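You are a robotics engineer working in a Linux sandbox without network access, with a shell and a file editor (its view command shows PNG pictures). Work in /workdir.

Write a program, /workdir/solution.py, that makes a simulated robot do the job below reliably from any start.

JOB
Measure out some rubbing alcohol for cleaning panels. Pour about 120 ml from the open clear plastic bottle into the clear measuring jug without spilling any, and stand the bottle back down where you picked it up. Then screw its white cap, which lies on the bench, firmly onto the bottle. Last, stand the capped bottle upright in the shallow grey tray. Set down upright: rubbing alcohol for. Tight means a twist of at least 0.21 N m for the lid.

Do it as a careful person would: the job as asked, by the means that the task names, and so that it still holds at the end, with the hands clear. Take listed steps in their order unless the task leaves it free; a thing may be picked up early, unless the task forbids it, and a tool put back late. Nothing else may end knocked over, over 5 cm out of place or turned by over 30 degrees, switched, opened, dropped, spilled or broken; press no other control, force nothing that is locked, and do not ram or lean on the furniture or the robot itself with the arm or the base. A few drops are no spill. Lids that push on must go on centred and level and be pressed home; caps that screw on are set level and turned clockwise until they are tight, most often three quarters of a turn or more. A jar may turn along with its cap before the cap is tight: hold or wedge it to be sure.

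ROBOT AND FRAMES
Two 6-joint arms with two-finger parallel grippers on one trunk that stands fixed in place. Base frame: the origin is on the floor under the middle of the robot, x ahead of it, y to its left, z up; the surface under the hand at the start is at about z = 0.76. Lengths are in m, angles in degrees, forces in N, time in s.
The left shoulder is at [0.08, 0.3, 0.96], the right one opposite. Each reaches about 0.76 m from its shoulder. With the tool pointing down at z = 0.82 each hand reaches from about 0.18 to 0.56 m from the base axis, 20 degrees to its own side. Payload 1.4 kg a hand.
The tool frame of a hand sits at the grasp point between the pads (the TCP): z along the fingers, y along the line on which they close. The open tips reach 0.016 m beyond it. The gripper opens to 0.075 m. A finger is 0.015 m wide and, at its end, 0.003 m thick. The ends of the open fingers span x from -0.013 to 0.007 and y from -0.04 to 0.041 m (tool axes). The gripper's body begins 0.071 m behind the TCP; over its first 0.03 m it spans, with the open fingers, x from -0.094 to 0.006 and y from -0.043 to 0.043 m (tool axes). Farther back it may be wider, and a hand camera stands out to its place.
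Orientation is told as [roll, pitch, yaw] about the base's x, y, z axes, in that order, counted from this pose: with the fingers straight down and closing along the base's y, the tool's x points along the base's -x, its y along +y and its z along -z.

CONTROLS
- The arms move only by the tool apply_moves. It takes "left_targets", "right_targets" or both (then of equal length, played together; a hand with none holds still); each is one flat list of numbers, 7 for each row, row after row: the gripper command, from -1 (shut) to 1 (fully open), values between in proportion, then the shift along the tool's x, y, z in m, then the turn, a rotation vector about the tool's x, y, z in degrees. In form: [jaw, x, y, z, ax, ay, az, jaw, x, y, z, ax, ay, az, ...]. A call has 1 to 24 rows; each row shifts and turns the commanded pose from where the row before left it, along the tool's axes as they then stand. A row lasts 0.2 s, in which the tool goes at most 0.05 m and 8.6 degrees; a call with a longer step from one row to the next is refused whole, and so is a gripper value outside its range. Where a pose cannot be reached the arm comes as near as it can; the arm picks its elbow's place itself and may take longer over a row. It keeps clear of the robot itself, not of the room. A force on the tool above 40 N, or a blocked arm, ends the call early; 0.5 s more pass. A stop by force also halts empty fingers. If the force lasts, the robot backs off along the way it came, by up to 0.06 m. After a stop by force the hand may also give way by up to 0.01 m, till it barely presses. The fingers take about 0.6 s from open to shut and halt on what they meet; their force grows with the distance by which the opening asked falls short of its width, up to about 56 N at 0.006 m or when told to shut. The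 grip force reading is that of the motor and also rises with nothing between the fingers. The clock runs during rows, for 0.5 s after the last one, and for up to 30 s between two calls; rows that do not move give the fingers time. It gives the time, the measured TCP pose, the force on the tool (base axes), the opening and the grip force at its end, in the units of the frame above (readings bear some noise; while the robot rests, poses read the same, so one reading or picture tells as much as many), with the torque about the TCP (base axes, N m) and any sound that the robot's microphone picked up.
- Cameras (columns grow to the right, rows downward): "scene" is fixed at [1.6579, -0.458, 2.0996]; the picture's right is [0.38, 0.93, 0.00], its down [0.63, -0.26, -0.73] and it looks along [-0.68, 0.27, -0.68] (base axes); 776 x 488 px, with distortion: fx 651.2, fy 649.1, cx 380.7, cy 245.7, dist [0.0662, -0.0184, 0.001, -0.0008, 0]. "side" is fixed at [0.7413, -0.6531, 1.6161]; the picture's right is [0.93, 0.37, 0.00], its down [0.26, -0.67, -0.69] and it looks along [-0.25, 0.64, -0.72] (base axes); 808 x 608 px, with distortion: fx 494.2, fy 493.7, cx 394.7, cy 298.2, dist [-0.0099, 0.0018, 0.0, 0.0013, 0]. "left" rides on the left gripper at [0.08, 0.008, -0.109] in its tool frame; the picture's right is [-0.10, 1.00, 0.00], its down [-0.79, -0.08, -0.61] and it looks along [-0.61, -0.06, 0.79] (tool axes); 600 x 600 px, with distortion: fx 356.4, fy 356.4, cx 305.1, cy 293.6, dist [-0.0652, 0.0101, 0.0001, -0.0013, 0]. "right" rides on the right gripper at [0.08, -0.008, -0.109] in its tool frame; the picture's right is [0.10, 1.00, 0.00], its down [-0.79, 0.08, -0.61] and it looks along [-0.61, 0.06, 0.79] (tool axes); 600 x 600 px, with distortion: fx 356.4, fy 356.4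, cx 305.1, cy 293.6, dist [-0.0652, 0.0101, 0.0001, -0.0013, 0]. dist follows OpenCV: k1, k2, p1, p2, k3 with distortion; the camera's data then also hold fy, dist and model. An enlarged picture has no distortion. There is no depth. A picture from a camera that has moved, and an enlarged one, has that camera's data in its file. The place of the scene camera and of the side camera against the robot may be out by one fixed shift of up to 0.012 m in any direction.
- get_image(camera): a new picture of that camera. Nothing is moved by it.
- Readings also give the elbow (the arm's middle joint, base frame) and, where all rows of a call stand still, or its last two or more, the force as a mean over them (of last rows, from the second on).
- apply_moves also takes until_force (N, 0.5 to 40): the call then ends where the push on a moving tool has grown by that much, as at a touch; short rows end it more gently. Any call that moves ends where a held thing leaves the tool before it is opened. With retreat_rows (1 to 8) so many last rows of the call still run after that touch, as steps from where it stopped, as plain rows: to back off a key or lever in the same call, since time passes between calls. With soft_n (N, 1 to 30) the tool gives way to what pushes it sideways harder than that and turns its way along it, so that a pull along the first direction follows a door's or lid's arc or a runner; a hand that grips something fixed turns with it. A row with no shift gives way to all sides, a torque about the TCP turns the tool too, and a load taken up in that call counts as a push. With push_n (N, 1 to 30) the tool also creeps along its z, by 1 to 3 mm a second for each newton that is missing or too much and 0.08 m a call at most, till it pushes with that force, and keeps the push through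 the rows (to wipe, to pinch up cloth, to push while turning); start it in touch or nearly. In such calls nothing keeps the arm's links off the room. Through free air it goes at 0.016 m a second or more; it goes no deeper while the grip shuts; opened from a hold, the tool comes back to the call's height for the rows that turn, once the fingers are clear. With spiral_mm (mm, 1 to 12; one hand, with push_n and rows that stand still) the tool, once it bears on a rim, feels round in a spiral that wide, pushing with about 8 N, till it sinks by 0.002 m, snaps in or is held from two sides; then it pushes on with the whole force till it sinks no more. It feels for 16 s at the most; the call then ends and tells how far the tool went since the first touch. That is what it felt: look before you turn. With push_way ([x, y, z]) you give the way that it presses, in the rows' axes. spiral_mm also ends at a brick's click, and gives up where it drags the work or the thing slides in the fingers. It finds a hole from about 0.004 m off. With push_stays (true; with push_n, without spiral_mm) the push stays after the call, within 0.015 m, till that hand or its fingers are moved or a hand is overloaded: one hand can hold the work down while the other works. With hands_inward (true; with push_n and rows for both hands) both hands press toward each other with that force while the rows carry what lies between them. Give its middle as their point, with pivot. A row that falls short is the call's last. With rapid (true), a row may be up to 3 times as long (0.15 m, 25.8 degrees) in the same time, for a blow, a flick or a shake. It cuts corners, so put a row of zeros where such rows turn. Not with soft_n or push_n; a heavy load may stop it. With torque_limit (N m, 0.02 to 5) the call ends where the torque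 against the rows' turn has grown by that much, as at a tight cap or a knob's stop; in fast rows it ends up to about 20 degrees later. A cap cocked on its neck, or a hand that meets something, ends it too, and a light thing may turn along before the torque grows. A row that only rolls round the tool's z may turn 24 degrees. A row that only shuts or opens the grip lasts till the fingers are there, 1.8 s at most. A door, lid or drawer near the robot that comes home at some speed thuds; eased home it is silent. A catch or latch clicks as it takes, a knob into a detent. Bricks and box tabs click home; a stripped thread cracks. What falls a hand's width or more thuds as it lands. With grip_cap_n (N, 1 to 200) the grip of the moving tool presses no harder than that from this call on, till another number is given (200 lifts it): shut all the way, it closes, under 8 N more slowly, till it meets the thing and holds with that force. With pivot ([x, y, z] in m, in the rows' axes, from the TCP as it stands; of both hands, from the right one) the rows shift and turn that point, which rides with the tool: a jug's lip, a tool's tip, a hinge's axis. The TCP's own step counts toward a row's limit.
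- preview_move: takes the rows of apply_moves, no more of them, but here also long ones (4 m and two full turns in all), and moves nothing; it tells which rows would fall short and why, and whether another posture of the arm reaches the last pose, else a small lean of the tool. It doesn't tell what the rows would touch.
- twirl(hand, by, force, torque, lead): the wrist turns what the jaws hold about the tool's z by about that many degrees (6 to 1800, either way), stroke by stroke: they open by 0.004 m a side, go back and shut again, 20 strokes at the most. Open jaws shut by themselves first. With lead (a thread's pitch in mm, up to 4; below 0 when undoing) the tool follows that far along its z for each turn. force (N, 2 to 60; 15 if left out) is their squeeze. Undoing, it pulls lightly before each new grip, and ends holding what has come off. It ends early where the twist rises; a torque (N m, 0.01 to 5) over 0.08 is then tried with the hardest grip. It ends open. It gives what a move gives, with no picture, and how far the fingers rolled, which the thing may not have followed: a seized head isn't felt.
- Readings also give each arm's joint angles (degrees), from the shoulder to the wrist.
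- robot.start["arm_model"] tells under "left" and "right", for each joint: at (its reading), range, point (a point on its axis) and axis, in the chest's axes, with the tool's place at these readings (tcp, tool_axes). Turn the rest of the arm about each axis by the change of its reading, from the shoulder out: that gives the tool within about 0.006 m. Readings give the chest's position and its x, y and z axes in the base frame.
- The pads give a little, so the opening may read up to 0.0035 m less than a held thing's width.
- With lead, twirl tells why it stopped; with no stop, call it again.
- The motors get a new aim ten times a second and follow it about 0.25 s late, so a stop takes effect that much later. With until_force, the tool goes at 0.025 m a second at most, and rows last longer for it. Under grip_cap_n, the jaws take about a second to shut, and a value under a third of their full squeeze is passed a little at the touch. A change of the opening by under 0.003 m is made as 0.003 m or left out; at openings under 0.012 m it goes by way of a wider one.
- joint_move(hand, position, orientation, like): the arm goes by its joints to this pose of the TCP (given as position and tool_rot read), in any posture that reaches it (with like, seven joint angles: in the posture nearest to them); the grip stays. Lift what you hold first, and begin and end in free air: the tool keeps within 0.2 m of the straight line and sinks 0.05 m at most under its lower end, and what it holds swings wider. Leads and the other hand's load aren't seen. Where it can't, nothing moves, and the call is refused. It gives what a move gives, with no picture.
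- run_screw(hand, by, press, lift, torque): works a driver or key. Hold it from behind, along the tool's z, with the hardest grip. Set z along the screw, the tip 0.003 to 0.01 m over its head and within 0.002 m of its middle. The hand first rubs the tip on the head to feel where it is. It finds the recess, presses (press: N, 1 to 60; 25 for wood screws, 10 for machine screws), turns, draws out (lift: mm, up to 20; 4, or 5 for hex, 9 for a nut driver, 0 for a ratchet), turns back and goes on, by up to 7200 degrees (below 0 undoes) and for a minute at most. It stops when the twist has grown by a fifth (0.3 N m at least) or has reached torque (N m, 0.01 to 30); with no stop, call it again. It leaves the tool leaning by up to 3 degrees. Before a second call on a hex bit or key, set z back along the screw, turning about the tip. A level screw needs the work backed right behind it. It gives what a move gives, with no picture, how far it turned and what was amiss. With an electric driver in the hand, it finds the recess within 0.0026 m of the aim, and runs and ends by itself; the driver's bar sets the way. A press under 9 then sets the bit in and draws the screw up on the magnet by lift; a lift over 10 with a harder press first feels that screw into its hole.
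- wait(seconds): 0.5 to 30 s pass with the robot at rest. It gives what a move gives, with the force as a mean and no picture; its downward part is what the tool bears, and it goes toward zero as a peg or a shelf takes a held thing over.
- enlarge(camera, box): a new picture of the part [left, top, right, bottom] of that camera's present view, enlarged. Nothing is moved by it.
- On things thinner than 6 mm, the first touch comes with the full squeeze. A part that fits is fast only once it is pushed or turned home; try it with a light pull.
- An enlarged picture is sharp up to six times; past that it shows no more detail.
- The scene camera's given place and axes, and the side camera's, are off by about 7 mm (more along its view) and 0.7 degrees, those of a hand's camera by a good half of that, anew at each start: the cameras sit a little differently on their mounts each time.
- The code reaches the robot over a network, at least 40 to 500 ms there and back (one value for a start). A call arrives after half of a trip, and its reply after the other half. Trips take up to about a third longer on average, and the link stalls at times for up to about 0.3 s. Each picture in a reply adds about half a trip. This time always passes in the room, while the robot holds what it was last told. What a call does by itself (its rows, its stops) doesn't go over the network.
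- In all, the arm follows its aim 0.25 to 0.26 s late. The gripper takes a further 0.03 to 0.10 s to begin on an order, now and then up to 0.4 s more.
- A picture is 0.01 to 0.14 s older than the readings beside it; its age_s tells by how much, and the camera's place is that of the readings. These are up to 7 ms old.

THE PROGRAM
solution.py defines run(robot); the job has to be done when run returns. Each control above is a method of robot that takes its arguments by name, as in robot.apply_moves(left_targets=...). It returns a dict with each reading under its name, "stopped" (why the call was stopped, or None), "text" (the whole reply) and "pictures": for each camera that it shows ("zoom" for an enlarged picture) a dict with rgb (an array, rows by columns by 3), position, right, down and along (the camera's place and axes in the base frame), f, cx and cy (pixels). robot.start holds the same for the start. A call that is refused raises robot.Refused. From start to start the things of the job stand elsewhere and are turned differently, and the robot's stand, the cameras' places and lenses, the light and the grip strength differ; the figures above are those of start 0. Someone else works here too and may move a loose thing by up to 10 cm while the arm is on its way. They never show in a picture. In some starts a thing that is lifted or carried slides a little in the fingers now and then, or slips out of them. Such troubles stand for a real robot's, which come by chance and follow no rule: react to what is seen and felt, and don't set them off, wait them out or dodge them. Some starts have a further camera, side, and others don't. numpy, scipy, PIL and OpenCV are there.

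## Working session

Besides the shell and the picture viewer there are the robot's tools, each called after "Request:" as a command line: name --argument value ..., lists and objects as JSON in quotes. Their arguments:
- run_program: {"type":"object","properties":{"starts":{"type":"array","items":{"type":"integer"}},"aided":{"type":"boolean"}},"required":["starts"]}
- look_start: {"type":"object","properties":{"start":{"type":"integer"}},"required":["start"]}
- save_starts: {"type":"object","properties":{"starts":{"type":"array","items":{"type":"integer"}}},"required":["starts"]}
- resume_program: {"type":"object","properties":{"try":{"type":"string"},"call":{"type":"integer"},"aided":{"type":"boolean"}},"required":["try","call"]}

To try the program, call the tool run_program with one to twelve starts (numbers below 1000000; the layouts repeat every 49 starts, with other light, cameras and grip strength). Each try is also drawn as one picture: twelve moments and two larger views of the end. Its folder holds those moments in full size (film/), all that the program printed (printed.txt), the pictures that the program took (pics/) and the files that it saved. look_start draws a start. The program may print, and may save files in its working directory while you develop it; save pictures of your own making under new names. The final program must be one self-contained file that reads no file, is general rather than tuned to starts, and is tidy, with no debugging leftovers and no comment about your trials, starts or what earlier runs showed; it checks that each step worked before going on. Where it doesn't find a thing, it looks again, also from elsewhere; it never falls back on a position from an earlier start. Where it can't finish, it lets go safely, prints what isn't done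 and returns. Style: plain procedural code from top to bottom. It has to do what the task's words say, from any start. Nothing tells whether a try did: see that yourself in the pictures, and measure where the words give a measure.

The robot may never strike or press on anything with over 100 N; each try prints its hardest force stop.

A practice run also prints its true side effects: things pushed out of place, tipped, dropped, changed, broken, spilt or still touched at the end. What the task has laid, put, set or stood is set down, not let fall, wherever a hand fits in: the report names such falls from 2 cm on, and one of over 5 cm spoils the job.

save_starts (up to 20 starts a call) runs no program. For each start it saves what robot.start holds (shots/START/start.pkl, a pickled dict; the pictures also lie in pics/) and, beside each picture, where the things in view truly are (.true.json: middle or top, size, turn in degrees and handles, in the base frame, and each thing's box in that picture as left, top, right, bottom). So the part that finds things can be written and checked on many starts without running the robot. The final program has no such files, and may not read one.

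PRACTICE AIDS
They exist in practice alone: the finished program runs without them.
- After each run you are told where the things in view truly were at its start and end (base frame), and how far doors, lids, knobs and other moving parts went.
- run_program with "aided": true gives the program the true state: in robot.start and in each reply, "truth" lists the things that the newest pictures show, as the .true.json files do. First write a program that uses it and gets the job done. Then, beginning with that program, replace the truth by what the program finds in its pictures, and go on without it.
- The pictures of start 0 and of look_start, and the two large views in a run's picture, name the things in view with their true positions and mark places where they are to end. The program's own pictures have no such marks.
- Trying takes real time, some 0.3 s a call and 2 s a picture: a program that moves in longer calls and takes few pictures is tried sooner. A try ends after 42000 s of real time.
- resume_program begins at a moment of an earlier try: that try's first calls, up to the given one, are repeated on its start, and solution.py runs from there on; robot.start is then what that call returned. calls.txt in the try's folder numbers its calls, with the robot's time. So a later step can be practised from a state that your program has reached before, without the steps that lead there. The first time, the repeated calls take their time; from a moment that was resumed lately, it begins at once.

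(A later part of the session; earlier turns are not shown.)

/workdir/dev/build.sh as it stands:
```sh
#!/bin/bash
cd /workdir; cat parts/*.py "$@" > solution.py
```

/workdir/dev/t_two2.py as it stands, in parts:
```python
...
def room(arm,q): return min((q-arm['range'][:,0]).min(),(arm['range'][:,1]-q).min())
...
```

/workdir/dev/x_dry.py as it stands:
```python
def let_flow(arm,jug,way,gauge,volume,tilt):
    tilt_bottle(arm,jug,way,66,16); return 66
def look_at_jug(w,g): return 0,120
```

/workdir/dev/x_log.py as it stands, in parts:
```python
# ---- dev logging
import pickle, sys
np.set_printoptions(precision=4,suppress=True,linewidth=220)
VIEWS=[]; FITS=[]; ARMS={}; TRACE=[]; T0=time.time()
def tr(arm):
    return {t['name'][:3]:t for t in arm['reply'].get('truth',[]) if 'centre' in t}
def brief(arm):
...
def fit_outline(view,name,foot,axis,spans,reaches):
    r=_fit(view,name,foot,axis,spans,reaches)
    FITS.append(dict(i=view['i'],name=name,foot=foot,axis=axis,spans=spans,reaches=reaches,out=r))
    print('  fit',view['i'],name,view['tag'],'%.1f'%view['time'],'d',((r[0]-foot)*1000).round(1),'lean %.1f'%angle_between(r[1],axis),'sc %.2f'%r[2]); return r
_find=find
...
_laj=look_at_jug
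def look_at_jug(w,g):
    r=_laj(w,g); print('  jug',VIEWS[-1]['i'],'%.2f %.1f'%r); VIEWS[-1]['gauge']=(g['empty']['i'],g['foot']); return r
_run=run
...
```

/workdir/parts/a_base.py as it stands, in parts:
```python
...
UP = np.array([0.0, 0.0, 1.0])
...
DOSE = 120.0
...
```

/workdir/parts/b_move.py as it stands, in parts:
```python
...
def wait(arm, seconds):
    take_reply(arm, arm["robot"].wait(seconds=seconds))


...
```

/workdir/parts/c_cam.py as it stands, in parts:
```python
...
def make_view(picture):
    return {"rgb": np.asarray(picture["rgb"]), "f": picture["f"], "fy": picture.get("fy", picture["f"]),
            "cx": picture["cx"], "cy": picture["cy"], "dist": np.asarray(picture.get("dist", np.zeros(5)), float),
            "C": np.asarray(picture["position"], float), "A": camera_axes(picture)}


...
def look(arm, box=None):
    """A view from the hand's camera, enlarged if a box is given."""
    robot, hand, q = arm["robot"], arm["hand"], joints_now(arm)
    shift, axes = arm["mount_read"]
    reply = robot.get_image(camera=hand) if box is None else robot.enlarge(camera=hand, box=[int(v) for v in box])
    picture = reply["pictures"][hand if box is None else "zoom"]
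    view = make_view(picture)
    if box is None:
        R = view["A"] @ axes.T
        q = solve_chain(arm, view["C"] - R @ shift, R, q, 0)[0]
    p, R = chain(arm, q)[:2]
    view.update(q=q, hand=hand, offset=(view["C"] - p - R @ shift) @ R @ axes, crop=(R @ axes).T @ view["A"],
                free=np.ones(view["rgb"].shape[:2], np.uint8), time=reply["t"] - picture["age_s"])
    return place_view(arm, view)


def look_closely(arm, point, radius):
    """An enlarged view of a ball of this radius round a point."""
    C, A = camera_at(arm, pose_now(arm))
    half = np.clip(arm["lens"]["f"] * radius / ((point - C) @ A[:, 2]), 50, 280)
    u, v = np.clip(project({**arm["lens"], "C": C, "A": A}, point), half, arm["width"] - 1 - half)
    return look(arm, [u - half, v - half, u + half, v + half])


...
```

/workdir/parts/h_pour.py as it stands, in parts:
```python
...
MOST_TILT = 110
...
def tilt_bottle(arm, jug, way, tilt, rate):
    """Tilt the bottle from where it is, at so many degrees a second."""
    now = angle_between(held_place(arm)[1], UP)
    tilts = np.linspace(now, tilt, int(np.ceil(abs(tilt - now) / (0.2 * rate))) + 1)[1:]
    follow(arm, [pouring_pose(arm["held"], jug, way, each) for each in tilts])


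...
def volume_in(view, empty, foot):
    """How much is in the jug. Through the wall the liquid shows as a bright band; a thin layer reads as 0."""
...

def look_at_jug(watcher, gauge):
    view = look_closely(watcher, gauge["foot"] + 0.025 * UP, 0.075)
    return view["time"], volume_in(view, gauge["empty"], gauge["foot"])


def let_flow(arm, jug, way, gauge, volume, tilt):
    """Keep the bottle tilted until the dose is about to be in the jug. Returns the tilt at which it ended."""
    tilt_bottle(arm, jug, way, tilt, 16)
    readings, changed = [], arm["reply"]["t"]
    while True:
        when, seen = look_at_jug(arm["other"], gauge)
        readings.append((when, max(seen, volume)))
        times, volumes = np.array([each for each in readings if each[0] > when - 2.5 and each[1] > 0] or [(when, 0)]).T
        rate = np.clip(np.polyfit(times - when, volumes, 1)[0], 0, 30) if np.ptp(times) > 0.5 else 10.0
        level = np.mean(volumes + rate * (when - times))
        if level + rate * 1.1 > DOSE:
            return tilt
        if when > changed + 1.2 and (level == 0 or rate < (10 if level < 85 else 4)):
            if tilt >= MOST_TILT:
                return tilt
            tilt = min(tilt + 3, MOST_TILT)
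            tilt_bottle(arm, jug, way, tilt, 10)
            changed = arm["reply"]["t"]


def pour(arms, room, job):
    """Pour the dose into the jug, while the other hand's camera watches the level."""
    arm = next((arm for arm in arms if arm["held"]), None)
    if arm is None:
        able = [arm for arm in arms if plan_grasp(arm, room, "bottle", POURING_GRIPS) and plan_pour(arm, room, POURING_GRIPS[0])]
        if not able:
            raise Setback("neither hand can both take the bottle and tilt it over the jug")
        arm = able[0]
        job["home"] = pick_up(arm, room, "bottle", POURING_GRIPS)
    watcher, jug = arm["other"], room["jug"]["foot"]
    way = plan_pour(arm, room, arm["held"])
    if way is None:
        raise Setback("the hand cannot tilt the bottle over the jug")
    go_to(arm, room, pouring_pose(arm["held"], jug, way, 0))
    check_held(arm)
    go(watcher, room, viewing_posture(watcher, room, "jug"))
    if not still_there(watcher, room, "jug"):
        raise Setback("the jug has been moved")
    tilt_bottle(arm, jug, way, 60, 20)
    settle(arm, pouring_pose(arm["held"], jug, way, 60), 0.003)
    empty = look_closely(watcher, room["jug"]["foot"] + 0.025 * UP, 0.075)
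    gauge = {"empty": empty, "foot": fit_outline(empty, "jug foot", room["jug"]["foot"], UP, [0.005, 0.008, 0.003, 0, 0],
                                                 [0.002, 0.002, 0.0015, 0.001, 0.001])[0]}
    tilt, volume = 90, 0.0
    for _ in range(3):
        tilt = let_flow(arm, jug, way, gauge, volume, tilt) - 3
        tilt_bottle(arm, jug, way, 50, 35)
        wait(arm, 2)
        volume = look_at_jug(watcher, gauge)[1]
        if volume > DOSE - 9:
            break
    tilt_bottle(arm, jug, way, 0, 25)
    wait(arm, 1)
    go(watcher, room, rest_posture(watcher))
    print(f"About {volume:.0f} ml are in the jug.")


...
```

```bash
cd /workdir && cat > solution.py <<'E'
import time
def run(robot):
    def show(n,r): print(n,list(r.keys()),repr(r['text'][:700]),time.time(),time.process_time())
    print(robot.wait(seconds=.5)['t'])
    show('img',robot.get_image(camera='left'))
    show('zoom',robot.enlarge(camera='left',box=[200,200,330,330]))
    show('prev',robot.preview_move(left_targets=[1,0,0,0,0,0,0]))
    for k in range(3): print(robot.wait(seconds=.5)['t'])
    for k in range(3): print(robot.apply_moves(left_targets=[1,0,0,0,0,0,0])['t'])
    for k in range(3):
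        for i in range(2): robot.enlarge(camera='left',box=[200,200,330,330])
        print(robot.wait(seconds=.5)['t'])
E
```

```text
(no output)
```

Request:
run_program --starts '[0]' --aided true

```text
start 0: the program ran to its end; ended at 16 s after 19 calls; force stops 0; side effects: none; picture: runs/016_start0/film.png
truly, at the start (base frame, m): rubbing alcohol bottle middle [0.474, 0.085, 0.839], turned -140.0 degrees; measuring jug middle [0.569, 0.324, 0.832], turned -126.0 degrees; tray for finished work top [0.5, -0.27, 0.764], turned -90.0 degrees; tray for finished work middle [0.5, -0.27, 0.777], turned -90.0 degrees; lid middle [0.48, -0.03, 0.768], turned -90.0 degrees; press plug middle [0.715, -0.25, 0.814], turned -180.0 degrees
truly, at the end (base frame, m): rubbing alcohol bottle middle [0.474, 0.085, 0.839], turned -140.0 degrees; measuring jug middle [0.569, 0.324, 0.832], turned -126.0 degrees; tray for finished work top [0.5, -0.27, 0.764], turned -90.0 degrees; tray for finished work middle [0.5, -0.27, 0.777], turned -90.0 degrees; lid middle [0.48, -0.03, 0.768], turned -90.0 degrees; press plug middle [0.715, -0.25, 0.814], turned -180.0 degrees
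1.2
img ['stopped', 'text', 'taken', 'truth', 'pictures'] 'taken' 1798686407.887306 0.15359215
zoom ['stopped', 'text', '4.58 times; it has an f, cx and cy of its own', 'truth', 'pictures'] '4.58 times; it has an f, cx and cy of its own' 1798686408.776161 0.16655691
prev ['stopped', 'text', 'every row is in reach', 'truth', 'pictures'] 'every row is in reach' 1798686409.2017257 0.16757339
3.6
4.9
6.2
7.2
8.2
9.2
11.4
13.6
15.7
```

```bash
cd /workdir && python3 - <<'E'
p='/workdir/parts/c_cam.py'; s=open(p).read()
s=s.replace(''', time=reply["t"] - picture["age_s"])''',')')
s=s.replace('''    picture = reply["pictures"][hand if box is None else "zoom"]
    view = make_view(picture)
''','''    view = make_view(reply["pictures"][hand if box is None else "zoom"])
''')
open(p,'w').write(s)
p='/workdir/parts/h_pour.py'; s=open(p).read()
a=s.index('def look_at_jug'); b=s.index('def pour(')
s=s[:a]+'''def look_at_jug(watcher, gauge):
    return volume_in(look_closely(watcher, gauge["aim"], 0.075), gauge["empty"], gauge["foot"])


def make_gauge(watcher, jug):
    """What it takes to read the level: the empty jug's picture and exact place, and the time that a reading takes."""
    gauge = {"aim": jug + 0.025 * UP}
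    gauge["empty"] = look_closely(watcher, gauge["aim"], 0.075)
    gauge["foot"] = fit_outline(gauge["empty"], "jug foot", jug, UP, [0.005, 0.008, 0.003, 0, 0],
                                [0.002, 0.002, 0.0015, 0.001, 0.001])[0]
    wait(watcher, 0.5)
    began = watcher["reply"]["t"]
    for _ in range(3):
        look_at_jug(watcher, gauge)
    wait(watcher, 0.5)
    gauge["period"] = (watcher["reply"]["t"] - began - 1.0) / 3.6
    return gauge


def let_flow(arm, jug, way, gauge, volume, tilt):
    """Keep the bottle tilted until the dose is about to be in the jug. Returns the tilt at which it ended."""
    tilt_bottle(arm, jug, way, tilt, 16)
    readings, clock = [], arm["reply"]["t"]
    while True:
        clock += gauge["period"]
        readings.append((clock, max(look_at_jug(arm["other"], gauge), volume)))
        recent = [each for each in readings if each[0] > clock - 3 and each[1] > 0]
        times, volumes = np.array(recent or [(clock, 0)]).T
        rate = np.clip(np.polyfit(times - clock, volumes, 1)[0], 0, 30) if np.ptp(times) > 0.7 else 10.0
        level = np.mean(volumes + rate * (clock - times))
        if level + rate * (1.5 * gauge["period"] + 0.6) > DOSE:
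            return tilt
        if clock > arm["reply"]["t"] + 1.6 and (level == 0 or rate < (9 if level < 80 else 4)):
            if tilt >= MOST_TILT:
                return tilt
            tilt = min(tilt + 2.5, MOST_TILT)
            tilt_bottle(arm, jug, way, tilt, 13)
            clock = arm["reply"]["t"]


'''+s[b:]
a=s.index('    empty = look_closely(watcher, room'); b=s.index('    tilt, volume = 90')
s=s[:a]+'    gauge = make_gauge(watcher, room["jug"]["foot"])\n'+s[b:]
s=s.replace('volume = look_at_jug(watcher, gauge)[1]','volume = look_at_jug(watcher, gauge)').replace('tilt, volume = 90,','tilt, volume = 92,')
open(p,'w').write(s)
p='/workdir/dev/x_log.py'; s=open(p).read()
s=s.replace("'%.1f'%view['time']","ARMS[view['hand']]['reply']['t']").replace("'%.2f %.1f'%r)","'%.1f'%r)")
open(p,'w').write(s)
E
sed -i 's/return 0,120/return 120/' dev/x_dry.py; sed -i 's/^import time$//' parts/a_base.py; sed -i 's/^import pickle, sys/import pickle, sys, time/' dev/x_log.py; sed -i '2{/^$/d}' parts/a_base.py
dev/build.sh dev/x_log.py dev/x_dry.py && python3 -c "import solution"
```

```text
(no output)
```

Request:
run_program --starts '[0,1,22]' --aided true

```text
start 0: the program crashed; ended at 29 s after 16 calls; force stops 0; side effects: none; picture: runs/017_start0/film.png
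truly, at the start (base frame, m): rubbing alcohol bottle middle [0.474, 0.085, 0.839], turned -140.0 degrees; measuring jug middle [0.569, 0.324, 0.832], turned -126.0 degrees; tray for finished work top [0.5, -0.27, 0.764], turned -90.0 degrees; tray for finished work middle [0.5, -0.27, 0.777], turned -90.0 degrees; lid middle [0.48, -0.03, 0.768], turned -90.0 degrees; press plug middle [0.715, -0.25, 0.814], turned -180.0 degrees
truly, at the end (base frame, m): rubbing alcohol bottle middle [0.474, 0.085, 0.839], turned -140.0 degrees; measuring jug middle [0.569, 0.324, 0.832], turned -126.0 degrees; tray for finished work top [0.5, -0.27, 0.764], turned -90.0 degrees; lid middle [0.48, -0.03, 0.768], turned -90.0 degrees; tray for finished work middle [0.5, -0.27, 0.777], turned -90.0 degrees; press plug middle [0.715, -0.25, 0.814], turned -180.0 degrees; press cord middle [0.788, 0.034, 0.855]
Traceback (most recent call last):
  File "solution.py", line 1432, in run
    try: _run(robot)
         ~~~~^^^^^^^
  File "solution.py", line 1353, in run
    survey(arms, room)
    ~~~~~~^^^^^^^^^^^^
  File "solution.py", line 847, in survey
    go(arm, room, goal)
    ~~^^^^^^^^^^^^^^^^^
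  File "solution.py", line 577, in go
    play(arm, way)
    ~~~~^^^^^^^^^^
  File "solution.py", line 257, in play
    return command(arm, np.array(postures) + lead_now(arm), **options)
  File "solution.py", line 247, in command
    take_reply(arm, reply)
    ~~~~~~~~~~^^^^^^^^^^^^
  File "solution.py", line 1413, in take_reply
    if k in LAST and np.linalg.norm(c-LAST[k])>.004 and not (k=='lid' and c[2]>.85): print('  MOVED',reply['t'],k,((c-LAST[k])*1000).round(),t['tilt'],stack(5))
                                                                                                                                             ~^^^^^^^^
KeyError: 'tilt'

start 1: the program crashed; ended at 31 s after 16 calls; force stops 0; side effects: none; picture: runs/017_start1/film.png
truly, at the start (base frame, m): rubbing alcohol bottle middle [0.604, -0.034, 0.839], turned 32.0 degrees; measuring jug middle [0.521, 0.322, 0.832], turned 162.0 degrees; tray for finished work top [0.489, -0.359, 0.764], turned 6.0 degrees; tray for finished work middle [0.489, -0.359, 0.777], turned 6.0 degrees; lid middle [0.48, -0.03, 0.768], turned -90.0 degrees; press plug middle [0.715, -0.25, 0.814], turned -180.0 degrees
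truly, at the end (base frame, m): rubbing alcohol bottle middle [0.604, -0.034, 0.839], turned 32.0 degrees; measuring jug middle [0.521, 0.322, 0.832], turned 162.0 degrees; tray for finished work top [0.489, -0.359, 0.764], turned 6.0 degrees; lid middle [0.48, -0.03, 0.768], turned -90.0 degrees; press plug middle [0.715, -0.25, 0.814], turned -180.0 degrees; tray for finished work middle [0.489, -0.359, 0.777], turned 6.0 degrees; press cord middle [0.788, 0.034, 0.855]
Traceback (most recent call last):
  File "solution.py", line 1432, in run
    try: _run(robot)
         ~~~~^^^^^^^
  File "solution.py", line 1353, in run
    survey(arms, room)
    ~~~~~~^^^^^^^^^^^^
  File "solution.py", line 847, in survey
    go(arm, room, goal)
    ~~^^^^^^^^^^^^^^^^^
  File "solution.py", line 577, in go
    play(arm, way)
    ~~~~^^^^^^^^^^
  File "solution.py", line 257, in play
    return command(arm, np.array(postures) + lead_now(arm), **options)
  File "solution.py", line 247, in command
    take_reply(arm, reply)
    ~~~~~~~~~~^^^^^^^^^^^^
  File "solution.py", line 1413, in take_reply
    if k in LAST and np.linalg.norm(c-LAST[k])>.004 and not (k=='lid' and c[2]>.85): print('  MOVED',reply['t'],k,((c-LAST[k])*1000).round(),t['tilt'],stack(5))
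                                                                                                                                             ~^^^^^^^^
KeyError: 'tilt'

start 22: the program crashed; ended at 15 s after 9 calls; force stops 0; side effects: none; picture: runs/017_start22/film.png
truly, at the start (base frame, m): rubbing alcohol bottle middle [0.452, 0.025, 0.839], turned 107.0 degrees; measuring jug middle [0.357, 0.225, 0.832], turned -176.0 degrees; tray for finished work top [0.416, -0.298, 0.764], turned 94.0 degrees; tray for finished work middle [0.416, -0.298, 0.777], turned 94.0 degrees; press plug middle [0.615, -0.2, 0.814], turned -180.0 degrees; press cord middle [0.688, 0.084, 0.855]; lid middle [0.38, 0.02, 0.768], turned -90.0 degrees; dog transfer middle [0.804, 0.398, 0.887], its own corners [[0.689, 0.48, 0.89], [0.776, 0.259, 0.887], [0.919, 0.315, 0.887], [0.833, 0.536, 0.887]], 100% lying open; long non-stick sheet middle [0.82, 0.388, 0.862], its own corners [[0.616, 0.58, 0.764], [0.616, 0.196, 0.764], [1.083, 0.196, 0.886], [1.083, 0.58, 0.884]], 85% lying open; torn paper scrap middle [0.769, 0.104, 0.76], its own corners [[0.698, 0.128, 0.76], [0.721, 0.064, 0.76], [0.833, 0.094, 0.76], [0.828, 0.132, 0.76]], 100% lying open; short non-stick sheet middle [0.842, 0.361, 0.874], its own corners [[0.669, 0.553, 0.78], [0.669, 0.169, 0.78], [1.086, 0.169, 0.886], [1.086, 0.553, 0.886]], 86% lying open; printed metal plaque middle [0.807, 0.056, 0.761], turned -88.0 degrees; sponge middle [0.6, -0.66, 0.776]; butcher paper middle [0.91, 0.401, 0.887], its own corners [[0.698, 0.597, 0.888], [0.729, 0.169, 0.889], [1.106, 0.208, 0.887], [1.096, 0.631, 0.873]], 100% lying open; magnet pack middle [0.8, 0.025, 0.765], turned -89.0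 degrees
truly, at the end (base frame, m): rubbing alcohol bottle middle [0.452, 0.025, 0.839], turned 107.0 degrees; measuring jug middle [0.357, 0.225, 0.832], turned -176.0 degrees; tray for finished work top [0.416, -0.298, 0.764], turned 94.0 degrees; tray for finished work middle [0.416, -0.298, 0.777], turned 94.0 degrees; lid middle [0.38, 0.02, 0.768], turned -90.0 degrees; press plug middle [0.615, -0.2, 0.814], turned -180.0 degrees; press cord middle [0.688, 0.084, 0.855]
truly, parts that move: tongs arm turns from -6 (shut) to 0 (open) degrees: 0 at the start, 0 to 0 on the way, 0 at the end; breaker reset button slides from 0 (shut) to 4 (open) mm: -0 at the start, -0 to -0 on the way, -0 at the end
  MOVED 7.9 pre [ -73. -284.  -41.] 0 ['command', 'play', 'go', 'survey']
Traceback (most recent call last):
  File "solution.py", line 1432, in run
    try: _run(robot)
         ~~~~^^^^^^^
  File "solution.py", line 1353, in run
    survey(arms, room)
    ~~~~~~^^^^^^^^^^^^
  File "solution.py", line 847, in survey
    go(arm, room, goal)
    ~~^^^^^^^^^^^^^^^^^
  File "solution.py", line 577, in go
    play(arm, way)
    ~~~~^^^^^^^^^^
  File "solution.py", line 257, in play
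    return command(arm, np.array(postures) + lead_now(arm), **options)
  File "solution.py", line 247, in command
    take_reply(arm, reply)
    ~~~~~~~~~~^^^^^^^^^^^^
  File "solution.py", line 1413, in take_reply
    if k in LAST and np.linalg.norm(c-LAST[k])>.004 and not (k=='lid' and c[2]>.85): print('  MOVED',reply['t'],k,((c-LAST[k])*1000).round(),t['tilt'],stack(5))
                                                                                                                                             ~^^^^^^^^
KeyError: 'tilt'
```

```bash
cd /workdir && python3 - <<'E'
p='/workdir/dev/x_log.py'; s=open(p).read()
s=s.replace("if 'centre' in t}","if 'centre' in t and t['name'][:4] in ('rubb','lid','meas','tray')}")
s=s.replace("VIEWS=[]; FITS","""_print=print; LOGF=open('log.txt','w')
def print(*a):
    _print(*a,file=LOGF,flush=True)
    if str(a[0]).startswith(('While','Not ','The ','About','  MOVED','  SLID')): _print(*a)
VIEWS=[]; FITS""")
s=s.replace("    try: _run(robot)\n","    try: _run(robot)\n    except Exception as e:\n        import traceback; traceback.print_exc(file=LOGF); LOGF.flush(); _print('CRASH',repr(e),[f.name for f in traceback.extract_tb(e.__traceback__)])\n")
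open(p,'w').write(s)
E
wc -l parts/*; dev/build.sh dev/x_log.py dev/x_dry.py && python3 -m pyflakes solution.py 2>&1 | head
```

```text
  206 parts/a_base.py
   97 parts/b_move.py
  147 parts/c_cam.py
  147 parts/d_room.py
  222 parts/e_find.py
   84 parts/f_survey.py
  129 parts/g_grasp.py
  141 parts/h_pour.py
  116 parts/i_cap.py
   72 parts/j_run.py
 1361 total
python3.13: No module named pyflakes
```

Request:
run_program --starts '[0,1]' --aided true

```text
start 0: the program ran to its end; ended at 419 s after 230 calls; force stops 0; side effects: alcohol bottle is still touched; picture: runs/018_start0/film.png
truly, at the start (base frame, m): rubbing alcohol bottle middle [0.474, 0.085, 0.839], turned -140.0 degrees; measuring jug middle [0.569, 0.324, 0.832], turned -126.0 degrees; tray for finished work top [0.5, -0.27, 0.764], turned -90.0 degrees; tray for finished work middle [0.5, -0.27, 0.777], turned -90.0 degrees; lid middle [0.48, -0.03, 0.768], turned -90.0 degrees; press plug middle [0.715, -0.25, 0.814], turned -180.0 degrees
truly, at the end (base frame, m): rubbing alcohol bottle middle [0.396, 0.0, 0.9], turned -82.0 degrees; measuring jug middle [0.569, 0.324, 0.832], turned -126.0 degrees; tray for finished work top [0.5, -0.27, 0.764], turned -90.0 degrees; lid middle [0.395, 0.002, 0.975], turned -5.0 degrees; tray for finished work middle [0.5, -0.27, 0.777], turned -90.0 degrees; press cord middle [0.788, 0.034, 0.855]; press plug middle [0.715, -0.25, 0.814], turned -180.0 degrees
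truly, parts that move: tongs arm turns from -6 (shut) to 0 (open) degrees: 0 at the start, 0 to 0 on the way, 0 at the end
About 120 ml are in the jug.
  SLID 229.6 lid [-3. -2.  3.] ['command', 'play', 'follow', 'swivel']
While standing the bottle in the tray: the cap is nowhere to be seen.
While standing the bottle in the tray: the cap is nowhere to be seen.
While standing the bottle in the tray: the cap is nowhere to be seen.
While standing the bottle in the tray: the cap is nowhere to be seen.
Not done: standing the bottle in the tray

start 1: the program ran to its end; ended at 668 s after 359 calls; force stops 0; side effects: alcohol bottle is still touched; picture: runs/018_start1/film.png
truly, at the start (base frame, m): rubbing alcohol bottle middle [0.604, -0.034, 0.839], turned 32.0 degrees; measuring jug middle [0.521, 0.322, 0.832], turned 162.0 degrees; tray for finished work top [0.489, -0.359, 0.764], turned 6.0 degrees; tray for finished work middle [0.489, -0.359, 0.777], turned 6.0 degrees; lid middle [0.48, -0.03, 0.768], turned -90.0 degrees; press plug middle [0.715, -0.25, 0.814], turned -180.0 degrees
truly, at the end (base frame, m): rubbing alcohol bottle middle [0.397, 0.005, 0.895], turned -124.0 degrees; measuring jug middle [0.521, 0.322, 0.832], turned 162.0 degrees; tray for finished work top [0.489, -0.359, 0.764], turned 6.0 degrees; lid middle [0.397, 0.005, 0.969], turned -2.0 degrees; tray for finished work middle [0.489, -0.359, 0.777], turned 6.0 degrees; press cord middle [0.788, 0.034, 0.855]; press plug middle [0.715, -0.25, 0.814], turned -180.0 degrees
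truly, parts that move: breaker reset button slides from 0 (shut) to 4 (open) mm: -0 at the start, -0 to -0 on the way, -0 at the end; tongs arm turns from -6 (shut) to 0 (open) degrees: 0 at the start, 0 to 0 on the way, 0 at the end
About 120 ml are in the jug.
  SLID 169.3 rub [69. 34. 56.] ['command', 'play', 'go', 'go_to']
While screwing the cap on: the bottle slipped out of the fingers.
  SLID 246.4 rub [74. 34. 61.] ['command', 'play', 'go', 'go_to']
While screwing the cap on: the bottle slipped out of the fingers.
  SLID 320.2 rub [78. -0.  5.] ['command', 'play', 'follow', 'move']
While screwing the cap on: the bottle slipped out of the fingers.
While standing the bottle in the tray: the cap is nowhere to be seen.
While standing the bottle in the tray: the cap is nowhere to be seen.
While standing the bottle in the tray: the cap is nowhere to be seen.
While standing the bottle in the tray: the cap is nowhere to be seen.
Not done: standing the bottle in the tray
```

```bash
cd /workdir; cut -c1-230 runs/018_start0/log.txt
```

```text
  find bottle 8 [0.4748 0.0849 0.76  ] err [ 1. -0.] 
  find cap 8 [ 0.481  -0.0301  0.76  ]  
  find jug 8 [0.5797 0.3371 0.76  ] err [2. 2.] 
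  find tray 8 [ 0.4999 -0.2705  0.76  ] err [-0. -1.] 
set_jaw l t 42.5 (60) 0.075 p [0.3195 0.3597 1.0806] R[0.474 0.085 0.839]/0/-140 gap 0.0749 0.1
  find bottle 1 [0.4754 0.0852 0.76  ] err [1. 0.] moved 1
  fit 9 near bottle see_near<pick_up<pour 49.5 d [ 1.   2.6 -1. ] lean 0.0 sc 0.32
  fit 10 near bottle see_near<pick_up<pour 54.6 d [-1.1 -0.9 -0.6] lean 0.0 sc 0.36
set_jaw l t 57.5 (81) 0.000 p [0.4818 0.0837 0.8308] R[0.474 0.085 0.839]/0/-140 L[ 0.48  -0.03   0.768]/0/-90 gap 0.0582 21.5
  fit 11 near bottle see_near<check_held<pick_up<pour 61.8 d [ 6.5 -2.2  0.9] lean 5.4 sc 0.30
pick_up l t 61.8 (91)  R[0.471 0.088 0.9  ]/1/-139 L[ 0.48  -0.03   0.768]/0/-90 gap 0.0582 21.2
  fit 12 near bottle see_near<check_held<pour 70.5 d [1.1 0.7 0.6] lean 0.5 sc 0.24
  find jug 1 [0.5821 0.3425 0.76  ] err [5. 7.] moved 6
tilt_bottle l t 81.2 (127) 60 -> 57.9 R[0.575 0.299 0.996]/60/-56 L[ 0.48  -0.03   0.768]/0/-90 gap 0.0582 21.3
  fit 14 jug foot make_gauge<pour 82.2 d [ 2.6  0.8 -1.5] lean 0.0 sc 0.36
tilt_bottle l t 86.5 (137) 66 -> 65.8 R[0.57  0.282 0.982]/68/-49 L[ 0.48  -0.03   0.768]/0/-90 gap 0.0582 21.4
tilt_bottle l t 87.9 (140) 50 -> 51.7 R[0.575 0.313 0.985]/54/-60 L[ 0.48  -0.03   0.768]/0/-90 gap 0.0582 21.7
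tilt_bottle l t 93.7 (149) 0 -> 1.1 R[0.582 0.334 1.013]/4/-75 L[ 0.48  -0.03   0.768]/0/-90 gap 0.0582 21.3
About 120 ml are in the jug.
pour l t 100.8 (162)  R[0.581 0.334 1.013]/4/-75 L[ 0.48  -0.03   0.768]/0/-90 gap 0.0582 21.7
  fit 15 near bottle see_near<check_held<set_down<stand_back 108.8 d [-0.1  0.9 -0.1] lean 0.3 sc 0.34
set_jaw l t 116.6 (189) 0.075 p [0.481  0.0816 0.831 ] R[0.469 0.085 0.839]/0/-139 L[ 0.48  -0.03   0.768]/0/-90 gap 0.0749 0.0
back_out l t 118.9 (191)  R[0.469 0.085 0.839]/0/-139 L[ 0.48  -0.03   0.768]/0/-90 gap 0.0749 0.0
set_down l t 118.9 (191)  R[0.469 0.085 0.839]/0/-139 L[ 0.48  -0.03   0.768]/0/-90 gap 0.0749 0.0
set_jaw r t 124.7 (195) 0.075 p [ 0.3229 -0.3625  1.0757] R[0.469 0.085 0.839]/0/-139 gap 0.0749 0.0
  find bottle 1 [0.4715 0.0855 0.76  ] err [3. 1.] moved 5
  fit 17 near bottle see_near<pick_up<screw_cap 136.5 d [-1.8 -0.6 -1.7] lean 0.0 sc 0.32
  fit 18 near bottle see_near<pick_up<screw_cap 140.8 d [ 0.3  2.  -0.7] lean 0.0 sc 0.35
set_jaw r t 145.0 (218) 0.000 p [0.4685 0.085  0.846 ] R[0.47  0.085 0.839]/0/-139 L[ 0.48  -0.03   0.768]/0/-90 gap 0.0598 20.8
  fit 19 near bottle see_near<check_held<pick_up<screw_cap 149.2 d [2.2 1.7 0.1] lean 1.7 sc 0.28
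pick_up r t 149.2 (227)  R[0.467 0.082 0.896]/0/-139 L[ 0.48  -0.03   0.768]/0/-90 gap 0.0598 21.0
set_jaw l t 162.4 (252) 0.055 p [0.3179 0.3595 1.0792] R[ 0.398 -0.219  0.913]/1/-127 L[ 0.48  -0.03   0.768]/0/-90 gap 0.055 0.0
  find cap 1 [ 0.4847 -0.0301  0.76  ] err [ 5. -0.] moved 4
  fit 21 near cap see_near<pick_up<screw_cap 170.7 d [ 1.5  2.3 -0. ] lean 0.0 sc 0.63
  fit 22 near cap see_near<pick_up<screw_cap 176.9 d [-0.7 -1.5  0.4] lean 0.0 sc 0.59
set_jaw l t 182.3 (294) 0.000 p [ 0.4807 -0.0263  0.7808] R[ 0.398 -0.219  0.912]/0/-127 L[ 0.481 -0.029  0.768]/0/-90 gap 0.0307 22.1
  fit 23 near cap see_near<check_held<pick_up<screw_cap 186.2 d [ 0.5 -0.1  0.4] lean 0.9 sc 0.58
pick_up l t 186.2 (304)  R[ 0.397 -0.219  0.912]/0/-127 L[ 0.481 -0.03   0.832]/0/-90 gap 0.0307 22.0
  fit 24 near bottle see_near<check_held<screw_cap 197.4 d [-0.2  2.9  0.8] lean 1.1 sc 0.30
  fit 25 collar see_neck<see_cap<seat_cap<screw_cap 206.4 d [ 4.8 -2.1 -0.9] lean 0.0 sc 0.45
  fit 25 near cap see_neck<see_cap<seat_cap<screw_cap 206.4 d [ 0.1 -0.2 -0.6] lean 0.6 sc 0.61
see_cap l t 206.4 (352) off 6.6 h 170.8 lean 0.2 R[ 0.4   -0.002  0.903]/1/-82 L[0.393 0.001 1.002]/2/-103 gap 0.0307 21.5
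  fit 26 collar see_neck<see_cap<seat_cap<screw_cap 210.3 d [ 0.4 -0.5 -0.4] lean 0.0 sc 0.47
  fit 26 near cap see_neck<see_cap<seat_cap<screw_cap 210.3 d [ 0.1 -0.3  0.3] lean 0.7 sc 0.62
see_cap l t 210.3 (362) off 1.3 h 163.4 lean 0.6 R[ 0.4   -0.002  0.904]/1/-82 L[ 0.401 -0.003  0.994]/1/-102 gap 0.0307 21.4
  fit 27 collar see_neck<see_cap<seat_cap<screw_cap 214.1 d [-0.4  0.   0.9] lean 0.0 sc 0.49
  fit 27 near cap see_neck<see_cap<seat_cap<screw_cap 214.1 d [ 0.   0.1 -0.3] lean 0.5 sc 0.60
see_cap l t 214.1 (372) off 1.0 h 159.6 lean 0.6 R[ 0.4   -0.002  0.904]/1/-82 L[ 0.4   -0.002  0.991]/1/-103 gap 0.0307 21.6
  fit 28 collar see_neck<see_cap<seat_cap<screw_cap 217.7 d [-0.6 -0.7 -0.2] lean 0.0 sc 0.47
  fit 28 near cap see_neck<see_cap<seat_cap<screw_cap 217.7 d [-0.   0.1  0. ] lean 0.2 sc 0.61
see_cap l t 217.7 (381) off 0.9 h 163.3 lean 0.3 R[ 0.4   -0.002  0.904]/1/-82 L[ 0.399 -0.001  0.995]/1/-103 gap 0.0307 22.2
  SLID 229.6 lid [-3. -2.  3.] ['command', 'play', 'follow', 'swivel']
swivel l t 229.6 (408) -60 az -109 stop False tq 0.07 -0.01 R[ 0.402 -0.002  0.902]/2/-82 L[ 0.4   -0.003  0.979]/2/-162 gap 0.0307 21.9
  fit 29 collar see_neck<see_cap<seat_cap<screw_cap 231.2 d [ 1.7  4.7 11.8] lean 0.0 sc 0.32
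  fit 29 near cap see_neck<see_cap<seat_cap<screw_cap 231.2 d [-0.4  0.6  0.2] lean 0.3 sc 0.54
see_cap l t 231.2 (414) off 6.8 h 138.1 lean 0.3 R[ 0.402 -0.002  0.902]/2/-82 L[ 0.4   -0.003  0.979]/2/-162 gap 0.0307 21.5
seat_cap l t 231.2 (414)  R[ 0.402 -0.002  0.902]/2/-82 L[ 0.4   -0.003  0.979]/2/-162 gap 0.0307 21.5
set_jaw l t 233.6 (419) 0.050 p [0.4061 0.0013 0.9924] R[ 0.402 -0.002  0.902]/2/-82 L[ 0.4   -0.003  0.979]/2/-162 gap 0.0496 0.1
swivel l t 236.3 (425) 60 az -50 stop False tq -0.11 -0.01 R[ 0.402 -0.002  0.903]/2/-82 L[ 0.4   -0.003  0.979]/2/-162 gap 0.0496 0.0
  fit 30 collar see_neck<see_cap<tighten<screw_cap 236.3 d [-5.9 -1.5 -1.4] lean 0.0 sc 0.37
  fit 30 near cap see_neck<see_cap<tighten<screw_cap 236.3 d [-6.1 -0.1 -7.1] lean 3.5 sc 0.37
see_cap l t 236.3 (427) off 1.5 h 141.3 lean 3.5 R[ 0.402 -0.002  0.903]/2/-82 L[ 0.4   -0.003  0.979]/2/-162 gap 0.0496 0.0
set_jaw l t 241.6 (438) 0.000 p [0.3971 0.0041 0.9944] R[ 0.402 -0.002  0.903]/2/-82 L[ 0.4   -0.003  0.98 ]/2/-162 gap 0.0307 32.8
swivel l t 247.2 (451) -60 az -109 stop False tq 0.06 -0.05 R[0.4   0.    0.905]/2/-81 L[0.397 0.    0.981]/2/139 gap 0.0307 32.9
set_jaw l t 249.1 (455) 0.050 p [0.404  0.0071 0.9968] R[0.4   0.    0.905]/2/-81 L[0.397 0.    0.981]/2/139 gap 0.0496 0.1
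swivel l t 251.7 (461) 59 az -51 stop False tq -0.03 0.07 R[0.4   0.    0.905]/2/-81 L[0.397 0.    0.981]/2/139 gap 0.0496 0.1
  fit 31 collar see_neck<see_cap<tighten<screw_cap 251.7 d [-1.   1.8 -0.4] lean 0.0 sc 0.38
  fit 31 near cap see_neck<see_cap<tighten<screw_cap 251.7 d [ 0.6 -0.1 -7.7] lean 0.7 sc 0.56
see_cap l t 251.7 (462) off 2.4 h 139.7 lean 0.7 R[0.4   0.    0.905]/2/-81 L[0.397 0.    0.981]/2/139 gap 0.0496 0.1
set_jaw l t 255.8 (470) 0.000 p [0.3948 0.0061 0.9947] R[0.4   0.    0.905]/2/-81 L[0.397 0.    0.981]/2/139 gap 0.0304 32.8
swivel l t 261.0 (485) -60 az -109 stop False tq 0.09 -0.06 R[0.399 0.002 0.906]/3/-81 L[0.395 0.001 0.982]/3/80 gap 0.0304 33.2
set_jaw l t 262.8 (489) 0.050 p [0.4006 0.0089 0.9967] R[0.398 0.002 0.906]/2/-81 L[0.395 0.001 0.982]/2/80 gap 0.0506 0.2
swivel l t 265.4 (495) 59 az -51 stop False tq -0.04 0.07 R[0.398 0.002 0.906]/2/-81 L[0.395 0.001 0.982]/2/80 gap 0.0506 0.1
  fit 32 collar see_neck<see_cap<tighten<screw_cap 265.4 d [-0.2  0.6 -1.3] lean 0.0 sc 0.39
  fit 32 near cap see_neck<see_cap<tighten<screw_cap 265.4 d [ 1.1 -0.6 -8.2] lean 0.8 sc 0.55
see_cap l t 265.4 (496) off 1.8 h 140.1 lean 0.8 R[0.398 0.002 0.906]/2/-81 L[0.395 0.001 0.982]/2/80 gap 0.0506 0.1
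set_jaw l t 269.4 (505) 0.000 p [0.3938 0.0079 0.9963] R[0.398 0.002 0.906]/2/-81 L[0.395 0.001 0.982]/2/80 gap 0.0304 27.3
swivel l t 275.0 (521) -60 az -109 stop False tq 0.09 -0.02 R[0.398 0.003 0.907]/3/-81 L[0.394 0.002 0.982]/3/21 gap 0.0304 28.1
set_jaw l t 276.8 (526) 0.050 p [0.3987 0.0096 0.9991] R[0.398 0.003 0.907]/2/-81 L[0.394 0.002 0.982]/2/21 gap 0.0496 0.1
swivel l t 279.4 (531) 59 az -51 stop False tq -0.08 0.13 R[0.398 0.003 0.907]/2/-81 L[0.395 0.002 0.982]/2/21 gap 0.0496 0.1
  fit 33 collar see_neck<see_cap<tighten<screw_cap 279.4 d [-1.6  2.4  0.6] lean 0.0 sc 0.38
  fit 33 near cap see_neck<see_cap<tighten<screw_cap 279.4 d [ 1.2 -1.1 -7.5] lean 0.5 sc 0.56
see_cap l t 279.4 (532) off 4.5 h 139.0 lean 0.5 R[0.398 0.003 0.907]/2/-81 L[0.395 0.002 0.982]/2/21 gap 0.0496 0.1
set_jaw l t 284.4 (544) 0.000 p [0.3909 0.0103 0.9961] R[0.398 0.002 0.907]/2/-81 L[0.395 0.002 0.982]/2/21 gap 0.0307 33.1
  STOP 289.5 ['command', 'play', 'follow', 'swivel'] stopped in row 9 (left hand): the torque grew by the amount asked; the commanded pose is now the measured one
swivel l t 289.5 (559) -60 az -72 stop True tq -0.08 0.15 R[0.398 0.003 0.908]/2/-81 L[0.395 0.003 0.983]/2/-2 gap 0.0307 33.6
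set_jaw l t 291.5 (563) 0.050 p [0.3949 0.0135 0.9964] R[0.398 0.003 0.907]/2/-81 L[0.395 0.003 0.982]/2/-2 gap 0.0496 0.1
swivel l t 293.4 (567) 22 az -50 stop False tq -0.08 0.05 R[0.398 0.003 0.907]/2/-81 L[0.395 0.003 0.982]/2/-2 gap 0.0496 0.1
  fit 34 collar see_neck<see_cap<tighten<screw_cap 293.4 d [ 1.1 -1.9 -1.3] lean 0.0 sc 0.39
  fit 34 near cap see_neck<see_cap<tighten<screw_cap 293.4 d [ 2.3 -2.9 -7.9] lean 0.7 sc 0.52
see_cap l t 293.4 (569) off 1.4 h 140.4 lean 0.7 R[0.398 0.003 0.907]/2/-81 L[0.395 0.003 0.982]/2/-2 gap 0.0496 0.1
set_jaw l t 297.4 (577) 0.000 p [0.3931 0.0101 0.9966] R[0.398 0.002 0.907]/2/-81 L[0.395 0.003 0.981]/2/-2 gap 0.0304 33.0
  STOP 298.8 ['command', 'play', 'follow', 'swivel'] stopped in row 3 (left hand): the torque grew by the amount asked; the commanded pose is now the measured one
swivel l t 298.8 (582) -60 az -52 stop True tq -0.17 0.19 R[0.397 0.002 0.906]/2/-81 L[0.395 0.003 0.981]/2/-5 gap 0.0304 33.5
set_jaw l t 300.6 (586) 0.050 p [0.393  0.0104 0.9961] R[0.398 0.002 0.906]/2/-82 L[0.395 0.003 0.98 ]/2/-5 gap 0.0506 0.1
swivel l t 301.6 (589) 2 az -50 stop False tq -0.09 0.06 R[0.398 0.002 0.905]/2/-82 L[0.395 0.003 0.98 ]/2/-5 gap 0.0506 0.1
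  fit 35 collar see_neck<see_cap<tighten<screw_cap 301.6 d [-0.9  1.6  0.5] lean 0.0 sc 0.37
  fit 35 near cap see_neck<see_cap<tighten<screw_cap 301.6 d [ 1.4 -1.3 -7. ] lean 0.2 sc 0.56
see_cap l t 301.6 (590) off 3.7 h 139.4 lean 0.2 R[0.398 0.002 0.905]/2/-82 L[0.395 0.003 0.98 ]/2/-5 gap 0.0506 0.1
tighten l t 301.6 (590)  R[0.398 0.002 0.905]/2/-82 L[0.395 0.003 0.98 ]/2/-5 gap 0.0506 0.1
back_out l t 304.7 (595)  R[0.398 0.002 0.905]/2/-82 L[0.395 0.003 0.98 ]/2/-5 gap 0.0506 0.1
  find cap 4 None  
  find cap 6 None  
While standing the bottle in the tray: the cap is nowhere to be seen.
set_jaw l t 335.4 (670) 0.075 p [0.3212 0.3595 1.0806] R[0.397 0.001 0.903]/2/-82 L[0.395 0.002 0.978]/2/-5 gap 0.0749 0.0
  find cap 4 None  
  find cap 6 None  
While standing the bottle in the tray: the cap is nowhere to be seen.
set_jaw l t 363.6 (737) 0.075 p [0.3239 0.3604 1.0814] R[0.397 0.    0.902]/2/-82 L[0.395 0.002 0.976]/2/-5 gap 0.0749 0.1
  find cap 4 None  
  find cap 6 None  
While standing the bottle in the tray: the cap is nowhere to be seen.
set_jaw l t 392.2 (801) 0.075 p [0.3237 0.3603 1.0815] R[0.396 0.    0.901]/2/-82 L[0.395 0.002 0.975]/2/-5 gap 0.0749 0.1
  find cap 4 None  
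  find cap 6 None  
While standing the bottle in the tray: the cap is nowhere to be seen.
Not done: standing the bottle in the tray
```

```bash
cd /workdir && sed -n '20,75p' runs/018_start1/log.txt | cut -c1-260
```

```text
pour l t 114.4 (183)  R[0.54  0.319 1.01 ]/6/39 L[ 0.48  -0.03   0.768]/0/-90 gap 0.0587 20.3
  fit 15 near bottle see_near<check_held<set_down<stand_back 122.9 d [-0.3  0.3 -0.3] lean 0.6 sc 0.36
set_jaw l t 132.8 (216) 0.075 p [ 0.6078 -0.0295  0.8298] R[ 0.598 -0.027  0.839]/0/38 L[ 0.48  -0.03   0.768]/0/-90 gap 0.0746 0.1
back_out l t 135.2 (218)  R[ 0.598 -0.027  0.839]/0/38 L[ 0.48  -0.03   0.768]/0/-90 gap 0.0746 0.1
set_down l t 135.2 (218)  R[ 0.598 -0.027  0.839]/0/38 L[ 0.48  -0.03   0.768]/0/-90 gap 0.0746 0.1
set_jaw r t 141.4 (224) 0.075 p [ 0.3237 -0.3619  1.0744] R[ 0.598 -0.027  0.839]/0/38 gap 0.075 0.0
  find bottle 1 [ 0.5986 -0.0268  0.76  ] err [1. 0.] moved 3
  fit 17 near bottle see_near<pick_up<screw_cap 150.8 d [-3.9 -3.5  0.1] lean 0.0 sc 0.36
  fit 18 near bottle see_near<pick_up<screw_cap 158.6 d [2.2 1.2 0.1] lean 0.0 sc 0.37
set_jaw r t 161.6 (248) 0.000 p [ 0.5931 -0.0313  0.8478] R[ 0.598 -0.027  0.839]/0/39 L[ 0.48  -0.03   0.768]/0/-90 gap 0.0587 21.9
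  fit 19 near bottle see_near<check_held<pick_up<screw_cap 165.7 d [4.3 2.6 0.5] lean 2.7 sc 0.37
pick_up r t 165.7 (259)  R[ 0.594 -0.031  0.893]/1/38 L[ 0.48  -0.03   0.768]/0/-90 gap 0.0586 20.9
  STOP 169.3 ['command', 'play', 'go', 'go_to'] stopped in row 5 (right hand): the held thing left the tool; the commanded pose is now the measured one
  SLID 169.3 rub [69. 34. 56.] ['command', 'play', 'go', 'go_to']
While screwing the cap on: the bottle slipped out of the fingers.
set_jaw l t 170.9 (317) 0.075 p [0.3202 0.3608 1.0775] R[ 0.584 -0.049  0.839]/1/52 L[ 0.48  -0.03   0.768]/0/-90 gap 0.0746 0.0
set_jaw r t 174.1 (364) 0.075 p [ 0.5705 -0.0967  0.9331] R[ 0.584 -0.051  0.84 ]/1/57 L[ 0.48  -0.03   0.768]/0/-90 gap 0.075 0.0
  find bottle 8 [ 0.5837 -0.0497  0.76  ] err [-3.  0.] 
set_jaw r t 214.6 (1022) 0.075 p [ 0.3202 -0.3606  1.0811] R[ 0.585 -0.052  0.839]/1/123 gap 0.075 0.0
  find bottle 1 [ 0.5866 -0.0541  0.76  ] err [-1. -2.] moved 5
  fit 29 near bottle see_near<pick_up<screw_cap 224.3 d [-0.8 -3.2  0.4] lean 0.0 sc 0.36
  fit 30 near bottle see_near<pick_up<screw_cap 234.0 d [1.7 4.8 0.8] lean 0.0 sc 0.33
set_jaw r t 239.4 (1395) 0.000 p [ 0.5854 -0.0527  0.8497] R[ 0.588 -0.052  0.839]/0/160 L[ 0.48  -0.03   0.768]/0/-90 gap 0.0578 21.9
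  fit 31 near bottle see_near<check_held<pick_up<screw_cap 243.6 d [ 0.1 -0.1 -0.1] lean 0.5 sc 0.36
pick_up r t 243.6 (1426)  R[ 0.583 -0.053  0.898]/1/160 L[ 0.48  -0.03   0.768]/0/-90 gap 0.0578 21.8
  STOP 246.4 ['command', 'play', 'go', 'go_to'] stopped in row 4 (right hand): the held thing left the tool; the commanded pose is now the measured one
  SLID 246.4 rub [74. 34. 61.] ['command', 'play', 'go', 'go_to']
While screwing the cap on: the bottle slipped out of the fingers.
set_jaw l t 248.1 (1432) 0.075 p [0.3181 0.358  1.0808] R[ 0.587 -0.055  0.839]/0/163 L[ 0.48  -0.03   0.768]/0/-90 gap 0.0746 0.0
set_jaw r t 251.3 (1435) 0.075 p [ 0.5672 -0.1027  0.9384] R[ 0.587 -0.055  0.839]/0/163 L[ 0.48  -0.03   0.768]/0/-90 gap 0.0746 0.0
  find bottle 8 [ 0.5864 -0.0553  0.76  ] err [-1. -0.] 
set_jaw r t 292.0 (1489) 0.075 p [ 0.3169 -0.3578  1.0802] R[ 0.587 -0.055  0.839]/0/163 gap 0.0746 0.0
  find bottle 1 [ 0.5877 -0.0558  0.76  ] err [ 1. -1.] moved 1
  fit 41 near bottle see_near<pick_up<screw_cap 303.6 d [-1.1 -3.9  0.6] lean 0.0 sc 0.38
  fit 42 near bottle see_near<pick_up<screw_cap 311.1 d [-0.1  1.5  0.2] lean 0.0 sc 0.37
set_jaw r t 315.2 (1515) 0.000 p [ 0.5839 -0.0598  0.8477] R[ 0.587 -0.056  0.839]/0/163 L[ 0.48  -0.03   0.768]/0/-90 gap 0.0586 21.1
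  STOP 320.2 ['command', 'play', 'follow', 'move'] stopped in row 8 (right hand): the held thing left the tool; the commanded pose is now the measured one
  SLID 320.2 rub [78. -0.  5.] ['command', 'play', 'follow', 'move']
While screwing the cap on: the bottle slipped out of the fingers.
set_jaw l t 321.9 (1532) 0.075 p [0.3163 0.3569 1.0782] R[ 0.579 -0.061  0.839]/0/160 L[ 0.48  -0.03   0.768]/0/-90 gap 0.0746 0.0
set_jaw r t 325.2 (1536) 0.075 p [ 0.5861 -0.0591  0.9272] R[ 0.579 -0.061  0.839]/0/160 L[ 0.48  -0.03   0.768]/0/-90 gap 0.0748 0.1
  find bottle 8 [ 0.5787 -0.0607  0.76  ] err [-0.  0.] 
set_jaw r t 366.8 (1599) 0.075 p [ 0.3194 -0.3569  1.0789] R[ 0.579 -0.061  0.839]/0/160 gap 0.0748 0.1
  find bottle 1 [ 0.5807 -0.0614  0.76  ] err [ 2. -0.] moved 2
  fit 52 near bottle see_near<pick_up<screw_cap 376.3 d [-3.1 -3.6 -0.1] lean 0.0 sc 0.41
  fit 53 near bottle see_near<pick_up<screw_cap 384.9 d [0.2 2.9 0.3] lean 0.0 sc 0.37
set_jaw r t 390.0 (1632) 0.000 p [ 0.5748 -0.0631  0.8474] R[ 0.579 -0.061  0.839]/0/160 L[ 0.48  -0.03   0.768]/0/-90 gap 0.0578 21.7
  fit 54 near bottle see_near<check_held<pick_up<screw_cap 394.1 d [1.5 0.4 0.2] lean 0.2 sc 0.36
pick_up r t 394.1 (1642)  R[ 0.574 -0.06   0.895]/1/161 L[ 0.48  -0.03   0.768]/0/-90 gap 0.0578 21.9
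set_jaw l t 403.4 (1658) 0.055 p [0.3175 0.3542 1.0802] R[ 0.399 -0.219  0.912]/0/-169 L[ 0.48  -0.03   0.768]/0/-90 gap 0.0547 0.1
  find cap 1 [ 0.4815 -0.0292  0.76  ] err [2. 1.] moved 1
  fit 56 near cap see_near<pick_up<screw_cap 411.9 d [-0.4  0.1  0.6] lean 0.0 sc 0.62
  fit 57 near cap see_near<pick_up<screw_cap 418.7 d [ 0.3  0.5 -0.3] lean 0.0 sc 0.57
set_jaw l t 423.3 (1703) 0.000 p [ 0.4784 -0.0254  0.7816] R[ 0.399 -0.219  0.912]/0/-169 L[ 0.48  -0.031  0.768]/0/-90 gap 0.0306 23.0
  fit 58 near cap see_near<check_held<pick_up<screw_cap 427.2 d [-0.3  0.3 -0.4] lean 0.2 sc 0.61
pick_up l t 427.2 (1717)  R[ 0.399 -0.219  0.911]/0/-169 L[ 0.478 -0.029  0.832]/0/-90 gap 0.0306 22.9
```

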